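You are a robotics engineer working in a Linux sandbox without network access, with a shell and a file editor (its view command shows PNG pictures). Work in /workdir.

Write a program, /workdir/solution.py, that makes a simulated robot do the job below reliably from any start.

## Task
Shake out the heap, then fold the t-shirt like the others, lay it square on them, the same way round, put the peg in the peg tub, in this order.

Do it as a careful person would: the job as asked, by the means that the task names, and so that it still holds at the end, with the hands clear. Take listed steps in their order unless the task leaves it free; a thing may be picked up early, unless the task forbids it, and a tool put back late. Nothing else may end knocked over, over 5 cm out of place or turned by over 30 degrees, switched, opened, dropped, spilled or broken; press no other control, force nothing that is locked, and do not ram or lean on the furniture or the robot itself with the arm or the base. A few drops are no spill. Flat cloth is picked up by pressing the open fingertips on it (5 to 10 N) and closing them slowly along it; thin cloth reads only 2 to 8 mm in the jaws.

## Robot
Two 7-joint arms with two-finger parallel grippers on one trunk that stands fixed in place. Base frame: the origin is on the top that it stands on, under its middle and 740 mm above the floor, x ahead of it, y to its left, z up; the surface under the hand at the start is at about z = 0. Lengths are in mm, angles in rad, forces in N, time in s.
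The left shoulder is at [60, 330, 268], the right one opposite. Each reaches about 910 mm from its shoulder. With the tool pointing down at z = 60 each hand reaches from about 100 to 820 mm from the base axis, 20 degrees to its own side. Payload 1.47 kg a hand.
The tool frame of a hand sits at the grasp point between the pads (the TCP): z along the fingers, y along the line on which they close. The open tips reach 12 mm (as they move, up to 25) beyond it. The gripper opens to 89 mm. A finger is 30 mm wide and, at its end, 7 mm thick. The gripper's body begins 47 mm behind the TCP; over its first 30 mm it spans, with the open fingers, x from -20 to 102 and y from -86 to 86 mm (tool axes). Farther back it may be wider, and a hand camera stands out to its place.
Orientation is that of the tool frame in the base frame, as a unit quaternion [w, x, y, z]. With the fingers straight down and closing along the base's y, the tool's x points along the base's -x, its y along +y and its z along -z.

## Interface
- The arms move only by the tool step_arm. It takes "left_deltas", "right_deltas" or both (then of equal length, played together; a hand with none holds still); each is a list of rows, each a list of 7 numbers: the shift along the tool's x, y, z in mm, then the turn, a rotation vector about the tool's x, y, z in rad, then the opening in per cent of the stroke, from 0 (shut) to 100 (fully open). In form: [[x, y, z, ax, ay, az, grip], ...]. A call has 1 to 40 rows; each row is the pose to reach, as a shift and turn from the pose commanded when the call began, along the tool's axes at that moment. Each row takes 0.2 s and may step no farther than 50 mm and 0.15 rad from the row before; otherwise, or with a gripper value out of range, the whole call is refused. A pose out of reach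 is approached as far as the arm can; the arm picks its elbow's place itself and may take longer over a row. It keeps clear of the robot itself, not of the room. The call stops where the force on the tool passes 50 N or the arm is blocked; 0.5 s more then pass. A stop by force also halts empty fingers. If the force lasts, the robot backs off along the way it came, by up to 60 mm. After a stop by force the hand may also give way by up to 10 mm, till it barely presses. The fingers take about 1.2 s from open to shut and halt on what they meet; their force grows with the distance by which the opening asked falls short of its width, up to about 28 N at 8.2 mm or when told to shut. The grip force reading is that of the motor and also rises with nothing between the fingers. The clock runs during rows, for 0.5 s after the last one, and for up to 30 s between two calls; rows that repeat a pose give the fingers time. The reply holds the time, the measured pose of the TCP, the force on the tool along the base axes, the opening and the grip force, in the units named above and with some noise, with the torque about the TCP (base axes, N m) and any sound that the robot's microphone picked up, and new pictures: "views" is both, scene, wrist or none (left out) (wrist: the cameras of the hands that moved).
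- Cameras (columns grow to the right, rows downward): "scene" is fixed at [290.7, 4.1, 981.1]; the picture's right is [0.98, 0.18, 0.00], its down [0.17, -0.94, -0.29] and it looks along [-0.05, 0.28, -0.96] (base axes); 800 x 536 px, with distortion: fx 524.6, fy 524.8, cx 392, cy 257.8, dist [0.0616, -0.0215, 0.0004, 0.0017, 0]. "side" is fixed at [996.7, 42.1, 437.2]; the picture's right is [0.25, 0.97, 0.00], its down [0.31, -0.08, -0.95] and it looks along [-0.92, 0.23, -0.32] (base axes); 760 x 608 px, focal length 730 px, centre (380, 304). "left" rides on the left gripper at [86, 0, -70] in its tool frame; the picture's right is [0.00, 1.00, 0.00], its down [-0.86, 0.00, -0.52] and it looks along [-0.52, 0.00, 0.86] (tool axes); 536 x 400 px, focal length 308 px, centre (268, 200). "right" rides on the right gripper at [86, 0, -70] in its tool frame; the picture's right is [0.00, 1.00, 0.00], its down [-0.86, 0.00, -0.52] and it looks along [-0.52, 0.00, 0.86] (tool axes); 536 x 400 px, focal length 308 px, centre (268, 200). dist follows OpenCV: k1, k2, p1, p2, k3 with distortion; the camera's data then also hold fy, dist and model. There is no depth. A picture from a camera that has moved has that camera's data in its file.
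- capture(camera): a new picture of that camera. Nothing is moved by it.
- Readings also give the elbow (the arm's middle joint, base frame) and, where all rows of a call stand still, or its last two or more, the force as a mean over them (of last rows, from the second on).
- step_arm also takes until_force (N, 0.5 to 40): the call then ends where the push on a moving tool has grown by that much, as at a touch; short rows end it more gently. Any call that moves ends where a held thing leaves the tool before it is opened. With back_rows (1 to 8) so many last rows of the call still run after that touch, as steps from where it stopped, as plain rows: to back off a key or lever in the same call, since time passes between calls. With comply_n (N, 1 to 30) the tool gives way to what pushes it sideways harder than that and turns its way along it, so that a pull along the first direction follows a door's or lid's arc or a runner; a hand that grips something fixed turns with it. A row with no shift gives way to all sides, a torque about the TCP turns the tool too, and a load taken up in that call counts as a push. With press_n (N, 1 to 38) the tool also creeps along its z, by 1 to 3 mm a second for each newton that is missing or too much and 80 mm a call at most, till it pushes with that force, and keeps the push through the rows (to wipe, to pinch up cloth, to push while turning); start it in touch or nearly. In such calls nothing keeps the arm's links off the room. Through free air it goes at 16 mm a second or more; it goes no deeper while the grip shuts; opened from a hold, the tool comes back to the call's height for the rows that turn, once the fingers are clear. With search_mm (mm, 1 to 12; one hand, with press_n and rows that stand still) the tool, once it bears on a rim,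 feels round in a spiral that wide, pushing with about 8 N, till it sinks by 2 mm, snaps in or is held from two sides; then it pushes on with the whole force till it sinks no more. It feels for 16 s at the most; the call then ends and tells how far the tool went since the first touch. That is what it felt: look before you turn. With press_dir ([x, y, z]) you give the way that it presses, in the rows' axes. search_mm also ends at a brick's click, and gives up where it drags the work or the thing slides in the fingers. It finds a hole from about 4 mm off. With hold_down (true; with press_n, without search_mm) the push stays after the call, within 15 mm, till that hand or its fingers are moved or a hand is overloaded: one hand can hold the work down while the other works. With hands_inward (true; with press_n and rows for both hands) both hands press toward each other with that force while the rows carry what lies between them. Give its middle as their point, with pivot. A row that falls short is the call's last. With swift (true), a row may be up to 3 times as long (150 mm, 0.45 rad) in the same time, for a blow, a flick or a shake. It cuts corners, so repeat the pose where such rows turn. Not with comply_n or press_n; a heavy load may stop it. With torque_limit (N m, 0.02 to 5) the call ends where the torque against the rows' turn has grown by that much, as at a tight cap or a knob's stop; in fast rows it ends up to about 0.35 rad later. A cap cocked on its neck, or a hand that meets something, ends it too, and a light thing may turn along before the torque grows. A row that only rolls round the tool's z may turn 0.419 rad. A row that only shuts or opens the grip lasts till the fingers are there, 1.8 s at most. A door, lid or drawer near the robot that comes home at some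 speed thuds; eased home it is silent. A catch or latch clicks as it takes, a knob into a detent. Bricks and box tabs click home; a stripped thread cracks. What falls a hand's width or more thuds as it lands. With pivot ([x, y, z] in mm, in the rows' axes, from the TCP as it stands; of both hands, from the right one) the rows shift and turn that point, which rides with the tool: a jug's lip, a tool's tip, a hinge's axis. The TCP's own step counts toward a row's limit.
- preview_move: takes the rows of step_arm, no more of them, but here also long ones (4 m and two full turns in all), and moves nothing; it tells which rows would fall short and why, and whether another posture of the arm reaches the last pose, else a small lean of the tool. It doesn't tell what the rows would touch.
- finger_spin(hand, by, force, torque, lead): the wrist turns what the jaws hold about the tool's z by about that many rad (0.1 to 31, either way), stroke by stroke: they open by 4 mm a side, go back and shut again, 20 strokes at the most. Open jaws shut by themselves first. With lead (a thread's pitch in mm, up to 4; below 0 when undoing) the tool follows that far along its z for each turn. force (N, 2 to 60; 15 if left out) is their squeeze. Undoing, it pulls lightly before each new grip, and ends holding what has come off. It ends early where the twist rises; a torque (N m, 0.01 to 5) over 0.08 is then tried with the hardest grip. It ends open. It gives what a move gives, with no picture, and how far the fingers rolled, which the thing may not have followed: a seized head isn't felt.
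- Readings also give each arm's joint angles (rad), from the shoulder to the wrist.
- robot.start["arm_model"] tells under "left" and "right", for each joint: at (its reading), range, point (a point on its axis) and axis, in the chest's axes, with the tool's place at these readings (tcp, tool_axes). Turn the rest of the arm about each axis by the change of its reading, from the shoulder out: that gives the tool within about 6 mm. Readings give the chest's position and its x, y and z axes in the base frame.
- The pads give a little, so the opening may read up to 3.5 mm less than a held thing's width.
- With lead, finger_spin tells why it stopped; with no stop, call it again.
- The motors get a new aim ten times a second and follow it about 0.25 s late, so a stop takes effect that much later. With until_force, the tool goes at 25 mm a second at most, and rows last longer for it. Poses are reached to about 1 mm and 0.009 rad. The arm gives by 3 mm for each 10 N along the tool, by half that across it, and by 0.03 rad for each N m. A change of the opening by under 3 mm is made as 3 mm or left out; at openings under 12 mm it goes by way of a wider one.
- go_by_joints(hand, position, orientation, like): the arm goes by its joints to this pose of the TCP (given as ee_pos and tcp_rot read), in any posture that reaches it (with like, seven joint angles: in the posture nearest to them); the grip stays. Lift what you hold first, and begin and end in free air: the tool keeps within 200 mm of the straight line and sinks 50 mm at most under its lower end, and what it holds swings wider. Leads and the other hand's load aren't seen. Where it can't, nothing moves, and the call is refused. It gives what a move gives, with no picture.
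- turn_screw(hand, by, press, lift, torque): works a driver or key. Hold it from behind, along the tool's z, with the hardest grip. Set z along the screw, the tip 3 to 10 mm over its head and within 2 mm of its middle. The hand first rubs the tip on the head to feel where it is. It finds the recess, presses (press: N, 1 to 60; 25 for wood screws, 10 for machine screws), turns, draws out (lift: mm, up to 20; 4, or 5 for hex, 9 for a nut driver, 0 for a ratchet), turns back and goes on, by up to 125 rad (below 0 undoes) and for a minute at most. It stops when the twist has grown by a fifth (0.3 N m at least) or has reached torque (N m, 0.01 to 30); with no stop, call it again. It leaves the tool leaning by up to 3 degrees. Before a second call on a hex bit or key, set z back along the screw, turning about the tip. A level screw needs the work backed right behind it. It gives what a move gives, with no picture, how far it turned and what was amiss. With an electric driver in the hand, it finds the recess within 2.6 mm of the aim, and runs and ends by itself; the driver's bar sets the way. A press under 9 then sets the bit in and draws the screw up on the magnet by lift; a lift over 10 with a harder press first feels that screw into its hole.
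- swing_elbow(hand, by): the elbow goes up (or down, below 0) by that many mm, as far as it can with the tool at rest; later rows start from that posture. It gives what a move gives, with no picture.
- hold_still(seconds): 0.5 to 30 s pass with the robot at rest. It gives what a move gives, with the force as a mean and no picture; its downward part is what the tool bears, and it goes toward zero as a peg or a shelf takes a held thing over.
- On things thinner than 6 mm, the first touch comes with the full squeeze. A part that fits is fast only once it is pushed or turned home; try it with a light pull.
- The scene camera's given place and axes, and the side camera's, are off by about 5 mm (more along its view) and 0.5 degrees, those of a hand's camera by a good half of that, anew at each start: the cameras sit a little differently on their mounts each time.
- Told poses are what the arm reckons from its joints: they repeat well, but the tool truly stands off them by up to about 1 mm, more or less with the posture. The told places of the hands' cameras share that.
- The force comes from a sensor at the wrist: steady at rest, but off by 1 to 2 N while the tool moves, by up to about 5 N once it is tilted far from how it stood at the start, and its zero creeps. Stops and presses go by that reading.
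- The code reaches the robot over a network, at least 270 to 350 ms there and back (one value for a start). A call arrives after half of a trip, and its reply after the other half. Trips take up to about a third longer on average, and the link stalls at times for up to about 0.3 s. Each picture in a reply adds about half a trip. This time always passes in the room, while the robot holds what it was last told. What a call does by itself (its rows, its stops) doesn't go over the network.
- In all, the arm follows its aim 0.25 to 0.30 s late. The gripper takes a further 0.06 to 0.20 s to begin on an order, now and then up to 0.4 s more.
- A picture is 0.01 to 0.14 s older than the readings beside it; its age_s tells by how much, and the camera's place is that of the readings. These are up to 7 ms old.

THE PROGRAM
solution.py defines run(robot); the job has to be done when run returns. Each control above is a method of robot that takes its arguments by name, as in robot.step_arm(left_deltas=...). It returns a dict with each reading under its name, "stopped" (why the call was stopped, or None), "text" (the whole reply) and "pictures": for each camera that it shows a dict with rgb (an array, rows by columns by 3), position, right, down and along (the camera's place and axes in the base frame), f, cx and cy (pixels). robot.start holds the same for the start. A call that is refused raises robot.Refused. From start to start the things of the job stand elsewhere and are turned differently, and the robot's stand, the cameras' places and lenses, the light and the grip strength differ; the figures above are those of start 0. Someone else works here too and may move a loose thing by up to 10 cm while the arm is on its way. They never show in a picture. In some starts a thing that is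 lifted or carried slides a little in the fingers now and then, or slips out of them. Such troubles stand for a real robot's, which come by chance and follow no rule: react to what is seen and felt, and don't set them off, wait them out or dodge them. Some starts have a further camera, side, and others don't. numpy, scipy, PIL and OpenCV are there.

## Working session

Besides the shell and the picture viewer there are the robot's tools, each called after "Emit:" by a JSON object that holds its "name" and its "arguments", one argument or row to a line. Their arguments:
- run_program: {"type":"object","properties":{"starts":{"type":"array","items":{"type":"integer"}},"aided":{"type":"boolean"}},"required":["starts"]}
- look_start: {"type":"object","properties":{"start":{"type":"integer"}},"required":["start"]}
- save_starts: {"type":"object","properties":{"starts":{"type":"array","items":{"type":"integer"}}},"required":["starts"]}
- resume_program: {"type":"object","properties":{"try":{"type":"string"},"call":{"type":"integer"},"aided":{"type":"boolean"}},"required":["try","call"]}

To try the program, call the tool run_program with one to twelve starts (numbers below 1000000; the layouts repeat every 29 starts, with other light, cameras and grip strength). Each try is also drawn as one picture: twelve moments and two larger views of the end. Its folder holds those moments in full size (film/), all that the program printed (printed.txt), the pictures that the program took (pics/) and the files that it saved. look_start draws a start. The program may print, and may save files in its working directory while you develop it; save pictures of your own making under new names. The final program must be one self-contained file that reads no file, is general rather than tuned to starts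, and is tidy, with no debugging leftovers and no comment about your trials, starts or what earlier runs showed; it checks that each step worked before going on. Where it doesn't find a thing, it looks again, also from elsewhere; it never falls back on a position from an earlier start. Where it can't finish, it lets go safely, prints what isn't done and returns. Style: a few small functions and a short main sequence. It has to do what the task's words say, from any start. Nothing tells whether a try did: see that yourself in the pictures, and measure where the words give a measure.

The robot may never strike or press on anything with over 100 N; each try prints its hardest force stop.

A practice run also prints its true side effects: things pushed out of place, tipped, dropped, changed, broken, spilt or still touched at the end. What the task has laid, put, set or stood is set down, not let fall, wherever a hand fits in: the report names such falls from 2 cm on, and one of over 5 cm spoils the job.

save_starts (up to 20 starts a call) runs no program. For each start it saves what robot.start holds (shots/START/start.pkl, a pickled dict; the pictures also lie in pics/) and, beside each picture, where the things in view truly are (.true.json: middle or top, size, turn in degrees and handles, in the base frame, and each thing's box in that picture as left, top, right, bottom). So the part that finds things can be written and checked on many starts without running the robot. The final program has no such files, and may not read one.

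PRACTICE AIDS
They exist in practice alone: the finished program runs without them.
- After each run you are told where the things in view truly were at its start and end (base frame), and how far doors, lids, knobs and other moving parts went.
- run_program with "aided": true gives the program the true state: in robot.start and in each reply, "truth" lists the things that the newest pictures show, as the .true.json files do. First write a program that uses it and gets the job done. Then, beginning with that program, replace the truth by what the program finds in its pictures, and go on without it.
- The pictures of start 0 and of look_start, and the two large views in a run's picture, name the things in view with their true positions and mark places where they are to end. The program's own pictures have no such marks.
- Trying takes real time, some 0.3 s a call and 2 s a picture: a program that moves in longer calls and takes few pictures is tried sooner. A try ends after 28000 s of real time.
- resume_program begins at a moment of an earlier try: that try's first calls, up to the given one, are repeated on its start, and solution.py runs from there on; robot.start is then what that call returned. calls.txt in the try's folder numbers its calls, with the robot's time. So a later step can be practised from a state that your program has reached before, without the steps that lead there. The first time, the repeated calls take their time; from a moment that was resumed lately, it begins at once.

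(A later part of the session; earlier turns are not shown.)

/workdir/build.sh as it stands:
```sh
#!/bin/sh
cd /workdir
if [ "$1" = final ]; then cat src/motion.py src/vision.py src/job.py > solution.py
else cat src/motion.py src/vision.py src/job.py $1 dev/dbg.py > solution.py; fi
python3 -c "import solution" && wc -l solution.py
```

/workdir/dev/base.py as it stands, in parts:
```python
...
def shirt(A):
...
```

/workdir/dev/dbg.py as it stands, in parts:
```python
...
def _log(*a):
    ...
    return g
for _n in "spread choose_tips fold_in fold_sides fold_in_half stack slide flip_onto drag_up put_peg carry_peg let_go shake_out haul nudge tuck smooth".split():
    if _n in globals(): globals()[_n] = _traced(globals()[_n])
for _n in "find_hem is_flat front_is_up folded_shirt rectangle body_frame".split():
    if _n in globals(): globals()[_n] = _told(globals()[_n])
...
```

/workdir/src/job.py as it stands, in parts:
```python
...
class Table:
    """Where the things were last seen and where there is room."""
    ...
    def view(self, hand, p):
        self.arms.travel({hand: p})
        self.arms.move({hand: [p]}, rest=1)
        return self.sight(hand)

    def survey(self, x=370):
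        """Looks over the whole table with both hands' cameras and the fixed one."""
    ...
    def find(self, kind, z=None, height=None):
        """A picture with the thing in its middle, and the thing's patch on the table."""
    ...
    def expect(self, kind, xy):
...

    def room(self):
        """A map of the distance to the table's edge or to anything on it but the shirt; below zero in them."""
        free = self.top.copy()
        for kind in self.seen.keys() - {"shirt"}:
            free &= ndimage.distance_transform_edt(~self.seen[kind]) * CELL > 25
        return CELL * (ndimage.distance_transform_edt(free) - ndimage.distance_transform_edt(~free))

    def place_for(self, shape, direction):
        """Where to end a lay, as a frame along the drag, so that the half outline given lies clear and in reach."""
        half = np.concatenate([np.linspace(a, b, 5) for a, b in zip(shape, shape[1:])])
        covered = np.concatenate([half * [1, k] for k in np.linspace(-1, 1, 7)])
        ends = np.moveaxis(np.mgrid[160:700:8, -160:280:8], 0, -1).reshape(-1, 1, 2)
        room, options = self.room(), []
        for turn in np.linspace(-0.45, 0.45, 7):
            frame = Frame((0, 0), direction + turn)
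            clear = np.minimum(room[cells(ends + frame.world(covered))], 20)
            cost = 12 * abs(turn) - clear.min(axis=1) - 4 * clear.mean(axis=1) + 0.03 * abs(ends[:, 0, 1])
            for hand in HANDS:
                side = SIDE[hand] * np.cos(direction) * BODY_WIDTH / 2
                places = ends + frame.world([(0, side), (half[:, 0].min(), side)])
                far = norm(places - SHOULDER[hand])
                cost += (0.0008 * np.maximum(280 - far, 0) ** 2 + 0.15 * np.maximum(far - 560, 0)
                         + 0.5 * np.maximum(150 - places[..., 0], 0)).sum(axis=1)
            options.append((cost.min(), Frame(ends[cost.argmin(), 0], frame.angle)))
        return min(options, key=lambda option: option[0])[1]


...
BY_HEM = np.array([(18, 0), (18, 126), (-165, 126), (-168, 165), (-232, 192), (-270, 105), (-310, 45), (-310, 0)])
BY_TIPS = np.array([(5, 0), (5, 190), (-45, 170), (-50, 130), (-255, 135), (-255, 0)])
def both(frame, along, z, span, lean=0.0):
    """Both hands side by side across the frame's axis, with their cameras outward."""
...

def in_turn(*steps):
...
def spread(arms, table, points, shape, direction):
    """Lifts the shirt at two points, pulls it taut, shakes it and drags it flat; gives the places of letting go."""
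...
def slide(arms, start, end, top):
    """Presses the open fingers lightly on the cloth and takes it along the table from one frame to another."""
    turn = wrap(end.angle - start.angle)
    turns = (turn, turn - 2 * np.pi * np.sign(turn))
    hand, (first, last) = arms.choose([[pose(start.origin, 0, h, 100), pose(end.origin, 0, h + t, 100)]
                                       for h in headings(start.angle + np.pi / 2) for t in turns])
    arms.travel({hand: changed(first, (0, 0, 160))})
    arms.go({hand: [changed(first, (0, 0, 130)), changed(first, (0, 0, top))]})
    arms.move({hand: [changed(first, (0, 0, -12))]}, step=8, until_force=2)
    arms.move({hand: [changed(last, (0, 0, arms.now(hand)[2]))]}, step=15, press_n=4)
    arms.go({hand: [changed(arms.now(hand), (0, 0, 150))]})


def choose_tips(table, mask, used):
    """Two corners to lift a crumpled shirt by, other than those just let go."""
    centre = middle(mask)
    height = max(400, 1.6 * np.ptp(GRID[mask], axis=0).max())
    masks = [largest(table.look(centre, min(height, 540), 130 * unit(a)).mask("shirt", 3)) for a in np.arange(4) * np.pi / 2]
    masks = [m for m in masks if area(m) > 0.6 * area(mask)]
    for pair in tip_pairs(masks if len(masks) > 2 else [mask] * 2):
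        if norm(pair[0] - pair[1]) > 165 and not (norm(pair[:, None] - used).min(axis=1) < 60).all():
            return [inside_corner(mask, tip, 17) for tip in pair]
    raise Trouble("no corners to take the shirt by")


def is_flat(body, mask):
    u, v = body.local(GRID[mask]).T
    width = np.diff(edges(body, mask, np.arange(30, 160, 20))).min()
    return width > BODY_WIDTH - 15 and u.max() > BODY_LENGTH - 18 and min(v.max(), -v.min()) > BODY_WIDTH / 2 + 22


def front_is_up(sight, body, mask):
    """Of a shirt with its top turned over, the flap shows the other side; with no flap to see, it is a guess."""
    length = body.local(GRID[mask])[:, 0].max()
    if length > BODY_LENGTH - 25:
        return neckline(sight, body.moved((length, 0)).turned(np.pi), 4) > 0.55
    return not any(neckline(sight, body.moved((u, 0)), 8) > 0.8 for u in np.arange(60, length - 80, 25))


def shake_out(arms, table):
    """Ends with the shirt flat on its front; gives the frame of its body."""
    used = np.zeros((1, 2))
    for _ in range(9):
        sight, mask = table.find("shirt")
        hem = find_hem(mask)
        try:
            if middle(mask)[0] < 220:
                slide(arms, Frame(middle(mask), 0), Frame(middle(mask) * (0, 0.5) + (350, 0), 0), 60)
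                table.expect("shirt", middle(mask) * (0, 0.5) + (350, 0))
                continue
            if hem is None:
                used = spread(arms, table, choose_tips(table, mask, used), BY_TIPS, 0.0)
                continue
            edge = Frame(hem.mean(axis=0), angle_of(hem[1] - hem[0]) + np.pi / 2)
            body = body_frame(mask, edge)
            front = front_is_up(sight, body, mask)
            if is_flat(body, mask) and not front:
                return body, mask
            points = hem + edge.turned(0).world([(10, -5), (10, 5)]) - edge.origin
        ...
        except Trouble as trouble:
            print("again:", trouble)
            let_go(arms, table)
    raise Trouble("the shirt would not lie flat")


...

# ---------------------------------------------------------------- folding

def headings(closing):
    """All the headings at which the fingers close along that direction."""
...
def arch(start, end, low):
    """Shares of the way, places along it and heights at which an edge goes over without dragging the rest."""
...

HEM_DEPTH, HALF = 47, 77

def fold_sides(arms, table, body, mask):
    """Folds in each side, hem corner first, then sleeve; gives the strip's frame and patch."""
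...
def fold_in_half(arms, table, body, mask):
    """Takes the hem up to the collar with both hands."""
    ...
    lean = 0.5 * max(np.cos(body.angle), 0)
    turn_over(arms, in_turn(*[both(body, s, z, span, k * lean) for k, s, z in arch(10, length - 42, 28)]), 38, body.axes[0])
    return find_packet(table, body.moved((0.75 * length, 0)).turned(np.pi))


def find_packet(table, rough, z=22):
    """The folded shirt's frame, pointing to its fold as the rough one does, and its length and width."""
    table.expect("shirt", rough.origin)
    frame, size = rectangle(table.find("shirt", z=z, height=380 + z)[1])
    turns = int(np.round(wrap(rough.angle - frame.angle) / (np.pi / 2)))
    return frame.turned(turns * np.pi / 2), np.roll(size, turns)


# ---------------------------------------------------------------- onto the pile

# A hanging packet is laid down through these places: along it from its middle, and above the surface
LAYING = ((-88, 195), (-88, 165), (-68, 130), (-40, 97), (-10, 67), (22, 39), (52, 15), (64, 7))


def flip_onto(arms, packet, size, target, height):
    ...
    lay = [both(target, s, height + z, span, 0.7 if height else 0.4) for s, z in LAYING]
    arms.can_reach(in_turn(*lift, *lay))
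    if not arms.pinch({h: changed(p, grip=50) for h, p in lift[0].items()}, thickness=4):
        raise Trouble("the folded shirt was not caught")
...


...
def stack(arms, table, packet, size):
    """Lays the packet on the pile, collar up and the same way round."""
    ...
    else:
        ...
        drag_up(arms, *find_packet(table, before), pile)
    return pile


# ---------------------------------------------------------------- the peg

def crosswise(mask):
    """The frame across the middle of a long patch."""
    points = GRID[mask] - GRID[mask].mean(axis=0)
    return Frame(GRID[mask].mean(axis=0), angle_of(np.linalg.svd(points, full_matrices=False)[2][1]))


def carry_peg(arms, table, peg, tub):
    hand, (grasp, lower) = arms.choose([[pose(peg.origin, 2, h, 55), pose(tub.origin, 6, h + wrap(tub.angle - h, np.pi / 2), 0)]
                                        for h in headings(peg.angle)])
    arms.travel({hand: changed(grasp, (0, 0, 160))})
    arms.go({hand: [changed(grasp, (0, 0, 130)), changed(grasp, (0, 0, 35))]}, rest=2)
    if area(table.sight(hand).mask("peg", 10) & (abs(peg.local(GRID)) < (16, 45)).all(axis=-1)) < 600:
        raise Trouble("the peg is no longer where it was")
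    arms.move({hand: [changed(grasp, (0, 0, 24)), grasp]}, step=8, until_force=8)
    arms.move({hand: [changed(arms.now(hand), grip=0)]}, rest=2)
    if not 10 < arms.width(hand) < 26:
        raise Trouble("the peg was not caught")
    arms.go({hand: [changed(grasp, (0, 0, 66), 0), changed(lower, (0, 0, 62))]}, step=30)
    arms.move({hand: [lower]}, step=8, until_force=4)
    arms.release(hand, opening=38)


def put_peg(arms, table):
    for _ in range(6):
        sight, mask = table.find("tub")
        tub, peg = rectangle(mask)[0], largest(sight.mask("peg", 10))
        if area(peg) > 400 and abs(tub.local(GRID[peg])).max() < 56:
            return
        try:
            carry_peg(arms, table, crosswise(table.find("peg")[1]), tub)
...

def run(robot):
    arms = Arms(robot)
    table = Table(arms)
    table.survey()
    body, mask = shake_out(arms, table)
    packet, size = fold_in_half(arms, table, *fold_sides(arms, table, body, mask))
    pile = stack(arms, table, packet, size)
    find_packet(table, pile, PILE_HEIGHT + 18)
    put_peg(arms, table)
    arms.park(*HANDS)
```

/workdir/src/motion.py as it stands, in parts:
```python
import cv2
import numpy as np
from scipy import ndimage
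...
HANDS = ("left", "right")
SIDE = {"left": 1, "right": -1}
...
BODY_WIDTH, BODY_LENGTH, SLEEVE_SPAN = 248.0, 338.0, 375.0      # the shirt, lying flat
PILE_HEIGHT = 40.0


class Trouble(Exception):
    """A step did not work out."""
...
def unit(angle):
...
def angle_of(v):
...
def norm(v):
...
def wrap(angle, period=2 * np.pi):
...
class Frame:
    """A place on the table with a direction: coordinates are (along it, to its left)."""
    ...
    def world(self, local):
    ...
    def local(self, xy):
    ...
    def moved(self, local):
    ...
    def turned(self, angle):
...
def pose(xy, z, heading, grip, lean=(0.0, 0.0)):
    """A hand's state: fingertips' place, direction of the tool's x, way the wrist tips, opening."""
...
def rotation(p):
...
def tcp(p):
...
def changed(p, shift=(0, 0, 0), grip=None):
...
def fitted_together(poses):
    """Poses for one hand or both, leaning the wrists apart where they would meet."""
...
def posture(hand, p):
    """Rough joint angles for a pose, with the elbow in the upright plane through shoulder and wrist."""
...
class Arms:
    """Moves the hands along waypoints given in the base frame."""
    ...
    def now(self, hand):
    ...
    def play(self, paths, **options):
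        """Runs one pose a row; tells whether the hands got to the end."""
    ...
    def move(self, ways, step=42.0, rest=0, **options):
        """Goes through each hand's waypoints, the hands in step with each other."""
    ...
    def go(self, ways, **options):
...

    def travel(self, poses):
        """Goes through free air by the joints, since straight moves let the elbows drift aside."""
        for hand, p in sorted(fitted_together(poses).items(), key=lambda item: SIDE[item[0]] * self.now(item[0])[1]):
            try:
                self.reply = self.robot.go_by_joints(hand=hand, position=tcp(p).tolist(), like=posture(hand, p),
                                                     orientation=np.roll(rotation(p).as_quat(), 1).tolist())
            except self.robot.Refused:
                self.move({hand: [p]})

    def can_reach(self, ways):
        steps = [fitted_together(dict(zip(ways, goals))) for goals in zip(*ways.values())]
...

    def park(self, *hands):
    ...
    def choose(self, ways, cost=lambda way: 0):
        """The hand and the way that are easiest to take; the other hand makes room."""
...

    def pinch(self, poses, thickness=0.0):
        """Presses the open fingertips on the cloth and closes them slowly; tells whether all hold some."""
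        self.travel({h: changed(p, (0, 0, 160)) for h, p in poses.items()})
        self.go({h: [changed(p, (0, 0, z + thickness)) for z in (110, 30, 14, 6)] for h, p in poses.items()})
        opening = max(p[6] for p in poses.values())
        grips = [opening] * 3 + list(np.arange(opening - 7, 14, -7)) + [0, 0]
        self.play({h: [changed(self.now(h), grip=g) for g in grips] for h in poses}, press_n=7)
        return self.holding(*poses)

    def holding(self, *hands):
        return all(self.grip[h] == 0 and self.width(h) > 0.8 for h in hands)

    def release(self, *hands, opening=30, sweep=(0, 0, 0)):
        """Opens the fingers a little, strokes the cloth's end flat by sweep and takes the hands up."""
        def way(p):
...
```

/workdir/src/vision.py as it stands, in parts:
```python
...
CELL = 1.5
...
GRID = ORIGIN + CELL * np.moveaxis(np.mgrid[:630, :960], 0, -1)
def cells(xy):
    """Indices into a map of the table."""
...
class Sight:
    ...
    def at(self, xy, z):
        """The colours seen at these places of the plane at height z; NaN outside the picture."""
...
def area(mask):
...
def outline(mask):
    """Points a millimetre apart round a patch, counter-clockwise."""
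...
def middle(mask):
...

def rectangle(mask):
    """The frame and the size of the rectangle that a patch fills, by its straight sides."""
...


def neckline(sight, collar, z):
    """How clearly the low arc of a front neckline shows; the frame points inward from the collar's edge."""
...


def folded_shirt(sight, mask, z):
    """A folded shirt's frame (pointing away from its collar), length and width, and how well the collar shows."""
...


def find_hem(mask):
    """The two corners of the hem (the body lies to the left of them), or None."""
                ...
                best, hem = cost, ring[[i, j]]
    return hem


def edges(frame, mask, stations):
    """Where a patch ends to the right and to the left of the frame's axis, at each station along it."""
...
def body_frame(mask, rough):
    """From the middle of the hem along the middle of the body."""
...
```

View /workdir/v/a.jpg

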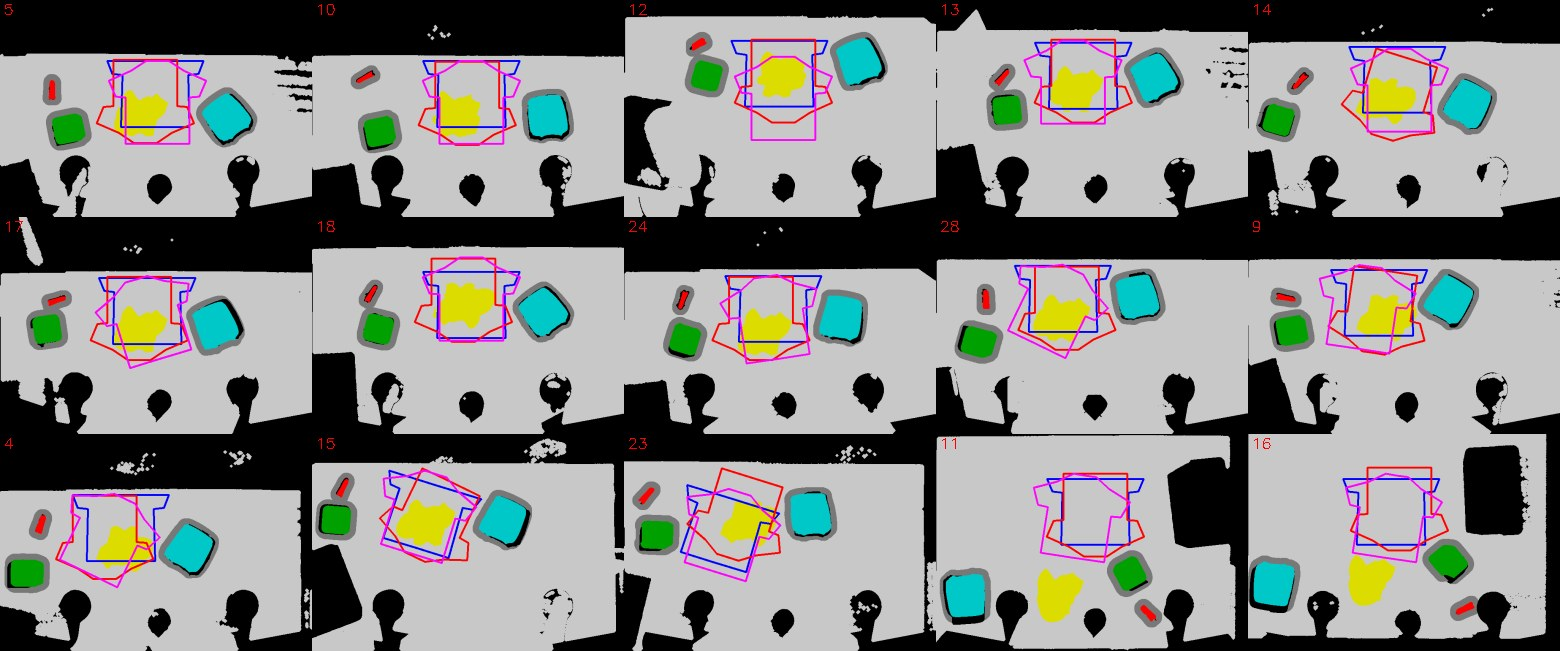

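```bash
cd /workdir && python3 - <<'E'
def rep(a,b):
    global s
    assert s.count(a)==1,(a,s.count(a)); s=s.replace(a,b)
def cut(a,b,new):
    global s
    i=s.index(a); j=s.index(b,i) if b else len(s); s=s[:i]+new+s[j:]
p='/workdir/src/motion.py'; s=open(p).read()
rep('''PILE_HEIGHT = 40.0
''','''FOLDED = np.array([174.0, 160.0])                               # length and width of a folded one
PILE_HEIGHT = 40.0
''')
cut('    def travel(','    def can_reach(','''    def travel(self, poses):
        """Goes through free air by the joints, since straight moves let the elbows drift aside."""
        for hand, p in sorted(fitted_together(poses).items(), key=lambda item: SIDE[item[0]] * self.now(item[0])[1]):
            with suppress(self.robot.Refused):
                self.reply = self.robot.go_by_joints(hand=hand, position=tcp(p).tolist(), like=posture(hand, p),
                                                     orientation=np.roll(rotation(p).as_quat(), 1).tolist())
        if poses:
            self.move({h: [p] for h, p in poses.items()}, rest=2)

''')
rep('import cv2\n','from contextlib import suppress\n\nimport cv2\n')
cut('    def pinch(','    def holding(','''    def pinch(self, poses, thickness=0.0):
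        """Presses the open fingertips on the cloth and closes them slowly; tells whether all hold some."""
        self.travel({h: changed(p, (0, 0, 160)) for h, p in poses.items()})
        self.go({h: [changed(p, (0, 0, z + thickness)) for z in (100, 60)] for h, p in poses.items()})
        self.move({h: [changed(p, (0, 0, 6 + thickness))] for h, p in poses.items()}, step=12, until_force=10)
        if max(self.now(h)[2] for h in poses) > 28 + thickness:
            raise Trouble("something is in the way of a hand")
        opening = max(p[6] for p in poses.values())
        grips = [opening] * 3 + list(np.arange(opening - 7, 14, -7)) + [0, 0]
        self.play({h: [changed(self.now(h), grip=g) for g in grips] for h in poses}, press_n=7)
        return self.holding(*poses)

''')
open(p,'w').write(s)

p='/workdir/src/vision.py'; s=open(p).read()
rep('''def rectangle(mask):''','''def deepest(mask):
    return GRID.reshape(-1, 2)[ndimage.distance_transform_edt(mask).argmax()]


def rectangle(mask):''')
cut('def neckline(','def folded_shirt(','''def untidiness(mask, frame, size):
    """How far a patch's edges are from this rectangle's, how far a part sticks out, and the share left empty."""
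    ring = frame.local(outline(mask))
    low, high = np.percentile(ring, [4, 96], axis=0)
    return (max(abs(low + size / 2).max(), abs(high - size / 2).max()), max((ring - high).max(), (low - ring).max()),
            1 - area(mask) / np.prod(high - low))


def neckline(sight, collar, z):
    """How clearly the low arc of a front neckline shows; the frame points inward from the collar's edge."""
    light = np.nan_to_num(sight.at(collar.world(np.moveaxis(np.mgrid[:90, -70:71], 0, -1)), z)[..., 2])
    dark = np.clip(ndimage.gaussian_filter(light, 4) - ndimage.gaussian_filter(light, 1), -0.04, 0.04) / 0.04
    t = np.linspace(-0.9, 0.9, 25)
    return max(ndimage.map_coordinates(dark, [depth - bow * (1 - np.cos(t)), 70 + shift + 42 * np.sin(t)], order=1).mean()
               for depth in range(36, 68) for shift in range(-15, 16, 3) for bow in (30, 45, 60))


''')
rep('''    return hem


def edges''','''    return hem if area(mask) > BODY_WIDTH * BODY_LENGTH / 2 else None


def edges''')
open(p,'w').write(s)

p='/workdir/src/job.py'; s=open(p).read()
rep('''        self.arms.move({hand: [p]}, rest=1)
''','')
cut('    def room(','    def place_for','''    def gap(self):
        """A map of the distance to the nearest thing but the shirt."""
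        things = np.any([np.zeros_like(self.top)] + [self.seen[kind] for kind in self.seen.keys() - {"shirt"}], axis=0)
        return CELL * (ndimage.distance_transform_edt(~things) - ndimage.distance_transform_edt(things))

    def room(self):
        """A map of how well cloth would lie there; below zero off the table or against a thing."""
        edge = CELL * (ndimage.distance_transform_edt(self.top) - ndimage.distance_transform_edt(~self.top))
        gap = self.gap()
        return np.min([edge, gap - 25, (gap - 15) / 3], axis=0)

''')
rep('''    arms.go({hand: [changed(first, (0, 0, 130)), changed(first, (0, 0, top))]})''','''    arms.go({hand: [changed(first, (0, 0, top))]})''')
rep('''.min(axis=1) < 60).all()''','''.min(axis=1) < 90).all()''')
cut('def is_flat(','def front_is_up','''def is_flat(body, mask):
    u, v = body.local(GRID[mask]).T
    width = np.diff(edges(body, mask, np.arange(30, 160, 20))).min()
    return (width > BODY_WIDTH - 15 and u.max() > BODY_LENGTH - 18 and min(v.max(), -v.min()) > BODY_WIDTH / 2 + 22
            and abs(np.cos(body.angle)) > 0.8)


''')
cut('def shake_out(','# ---------------------------------------------------------------- folding','''def bring_clear(arms, table, mask, crowded):
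    """Takes the shirt toward the free middle of the table, away from the crowded place."""
    start, centre = deepest(mask), table.place_for(BY_TIPS, 0.0).world((-125, 0))
    if table.gap()[cells(start)] < 40:
        hand, (p,) = arms.choose([[pose(start, 0, h, 50)] for h in headings(0.0)])
        if arms.pinch({hand: p}, thickness=PILE_HEIGHT + 12):
            arms.go({hand: [changed(p, (0, 0, 380), 0)]})
        let_go(arms, table)
    else:
        end = start + centre - middle(mask) + 40 * unit(angle_of(centre - crowded))
        slide(arms, Frame(start, 0), Frame(end, 0), 60)
    table.expect("shirt", centre)


def shake_out(arms, table):
    """Ends with the shirt flat on its front; gives the frame of its body and its patch."""
    used = np.zeros((1, 2))
    for _ in range(12):
        sight, mask = table.find("shirt")
        hem, gap = find_hem(mask), table.gap()
        try:
            if middle(mask)[0] < 200 or gap[cells(deepest(mask))] < 40:
                bring_clear(arms, table, mask, middle(mask))
                continue
            if hem is None:
                points, shape, direction = choose_tips(table, mask, used), BY_TIPS, 0.0
            else:
                edge = Frame(hem.mean(axis=0), angle_of(hem[1] - hem[0]) + np.pi / 2)
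                body = body_frame(mask, edge)
                front = front_is_up(sight, body, mask)
                if len(used) > 1 and is_flat(body, mask) and gap[mask].min() > 22 and not front:
                    return body, mask
                points, shape = hem + np.array([(10, -5), (10, 5)]) @ edge.axes, BY_HEM
                direction = 0.0 if front == (np.cos(edge.angle) > 0) else np.pi
            tightest = min(points, key=lambda xy: gap[cells(xy)])
            if gap[cells(tightest)] < 40:
                bring_clear(arms, table, mask, tightest)
            else:
                used = spread(arms, table, points, shape, direction)
        except Trouble as trouble:
            print("Trying again:", trouble)
            let_go(arms, table)
    raise Trouble("the shirt would not lie flat")


def let_go(arms, table):
    """Lays whatever hangs from the hands on the free part of the table and takes them away."""
    holding = [h for h in HANDS if arms.holding(h)]
    for hand in set(HANDS) - set(holding):
        if arms.now(hand)[2] < 100:
            arms.release(hand)
        arms.park(hand)
    if holding and max(arms.now(h)[2] for h in holding) > 40:
        end = table.place_for(BY_TIPS, 0.0)
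        span = norm(arms.now("left")[:2] - arms.now("right")[:2]) * (len(holding) - 1)
        ways = in_turn(both(end, -240, 340, span), both(end, -50, 25, span))
        arms.move({h: ways[h] for h in holding})
    if holding:
        arms.release(*holding)


''')
rep('HEM_DEPTH, HALF = 47, 77','HEM_DEPTH, HALF = 53, 72')
rep('arch(10, length - 42, 28)','arch(10, length - 37, 28)')
cut('def find_packet(','# ---------------------------------------------------------------- onto','''def find_packet(table, rough, z=22):
    """The folded shirt's frame, pointing to its fold as the rough one does, and its length and width."""
    table.expect("shirt", rough.origin)
    frame, size = rectangle(table.find("shirt", z=z, height=380 + z)[1])
    turns = int(np.round(wrap(rough.angle - frame.angle) / (np.pi / 2)))
    return frame.turned(turns * np.pi / 2), np.roll(size, turns)


def check(what, mask, frame, size, limits):
    if (np.array(untidiness(mask, frame, size)) > limits).any():
        raise Trouble(f"{what} is not neat")


''')
rep('(22, 39), (52, 15), (64, 7))','(24, 39), (56, 15), (69, 7))')
rep('''    arms.can_reach(in_turn(*lift, *lay))
''','')
rep('''    return pile


# ---------------------------------------------------------------- the peg''','''    return pile


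def fold_onto_pile(arms, table, slack):
    """One go at the shirt; slack widens the limits of the checks on the way."""
    body, mask = shake_out(arms, table)
    strip, mask = fold_sides(arms, table, body, mask)
    check("the strip", mask, strip.moved((BODY_LENGTH / 2 - 5, 0)), np.array([BODY_LENGTH - 15, 152]), slack * STRIP_LIMITS)
    packet, size = fold_in_half(arms, table, strip, mask)
    check("the packet", table.seen["shirt"], packet, np.array([168, 156]), slack * PACKET_LIMITS)
    pile = stack(arms, table, packet, size)
    table.expect("shirt", pile.origin)
    sight, mask = table.find("shirt", z=PILE_HEIGHT + 15, height=430)
    laid, _, collar = folded_shirt(sight, mask, PILE_HEIGHT + 22)
    check("the shirt on the pile", mask, pile, FOLDED, PILE_LIMITS)
    if collar < COLLAR or abs(wrap(laid.angle - pile.angle)) > 0.2:
        raise Trouble("the collar is not on top, like the others")


STRIP_LIMITS, PACKET_LIMITS, PILE_LIMITS, COLLAR = np.array([25, 20, 0.2]), np.array([20, 20, 0.2]), np.array([25, 15, 0.15]), 0.4


def put_shirt(arms, table):
    table.survey()
    for slack in (1, 1, 1.2, 1.5):
        try:
            return fold_onto_pile(arms, table, slack)
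        except Trouble as trouble:
            print("Starting over:", trouble)
            let_go(arms, table)
    fold_onto_pile(arms, table, np.inf)


# ---------------------------------------------------------------- the peg''')
rep('''    arms.go({hand: [changed(grasp, (0, 0, 130)), changed''','''    arms.go({hand: [changed(grasp, (0, 0, 100)), changed''')
rep('''print("again:", trouble)
            arms.release(*HANDS, opening=55)''','''print("Trying again:", trouble)
            for hand in HANDS:
                if arms.holding(hand):
                    arms.move({hand: [changed(arms.now(hand), (0, 0, 2 - arms.now(hand)[2]))]}, step=8, until_force=4)
                if arms.now(hand)[2] < 100:
                    arms.release(hand, opening=55)''')
cut('def run(robot):',None,'''def run(robot):
    arms = Arms(robot)
    table = Table(arms)
    for step, task in ((put_shirt, "folding the t-shirt onto the pile"), (put_peg, "putting the peg in its tub")):
        try:
            step(arms, table)
        except (Trouble, robot.Refused) as trouble:
            print(f"Not done: {task} ({trouble})")
            let_go(arms, table)
    arms.park(*HANDS)
''')
open(p,'w').write(s)

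p='/workdir/dev/dbg.py'; s=open(p).read()
rep('haul nudge tuck smooth','bring_clear fold_onto_pile')
rep('rectangle body_frame"','rectangle body_frame untidiness"')
open(p,'w').write(s)
E
cat > dev/f2.py <<'E'

import json, fcntl
CYCLES = 1
def _pop():
    with open("/workdir/dev/queue.txt", "r+") as f:
        fcntl.flock(f, fcntl.LOCK_EX)
        lines = f.read().split("\n"); f.seek(0); f.truncate(); f.write("\n".join(lines[1:]))
    return json.loads(lines[0] or "{}")
def _save(arms, cam, name):
    try: cv2.imwrite(name + ".jpg", arms.robot.capture(camera=cam)["pictures"][cam]["rgb"][:, :, ::-1])
    except Exception: pass
def print(*a): _log("PRINT", *a)
def put_shirt(arms, table):
    table.survey()
    for k in range(CYCLES):
        P = _pop(); _log("PARAMS", P); globals().update(P)
        try: fold_onto_pile(arms, table, 1.5)
        except Trouble as trouble:
            print("Starting over:", trouble); let_go(arms, table)
E
sed -i 's/^CYCLES = 1/CYCLES = 2/' dev/f2.py
python3 - <<'E'
import json
V=[{"HEM_DEPTH":53,"HALF":72},{"HEM_DEPTH":60,"HALF":72}]
open('/workdir/dev/queue.txt','w').write("\n".join(json.dumps(V[i%2]) for i in range(40)))
E
./build.sh dev/f2.py
```

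```text
950 solution.py
```

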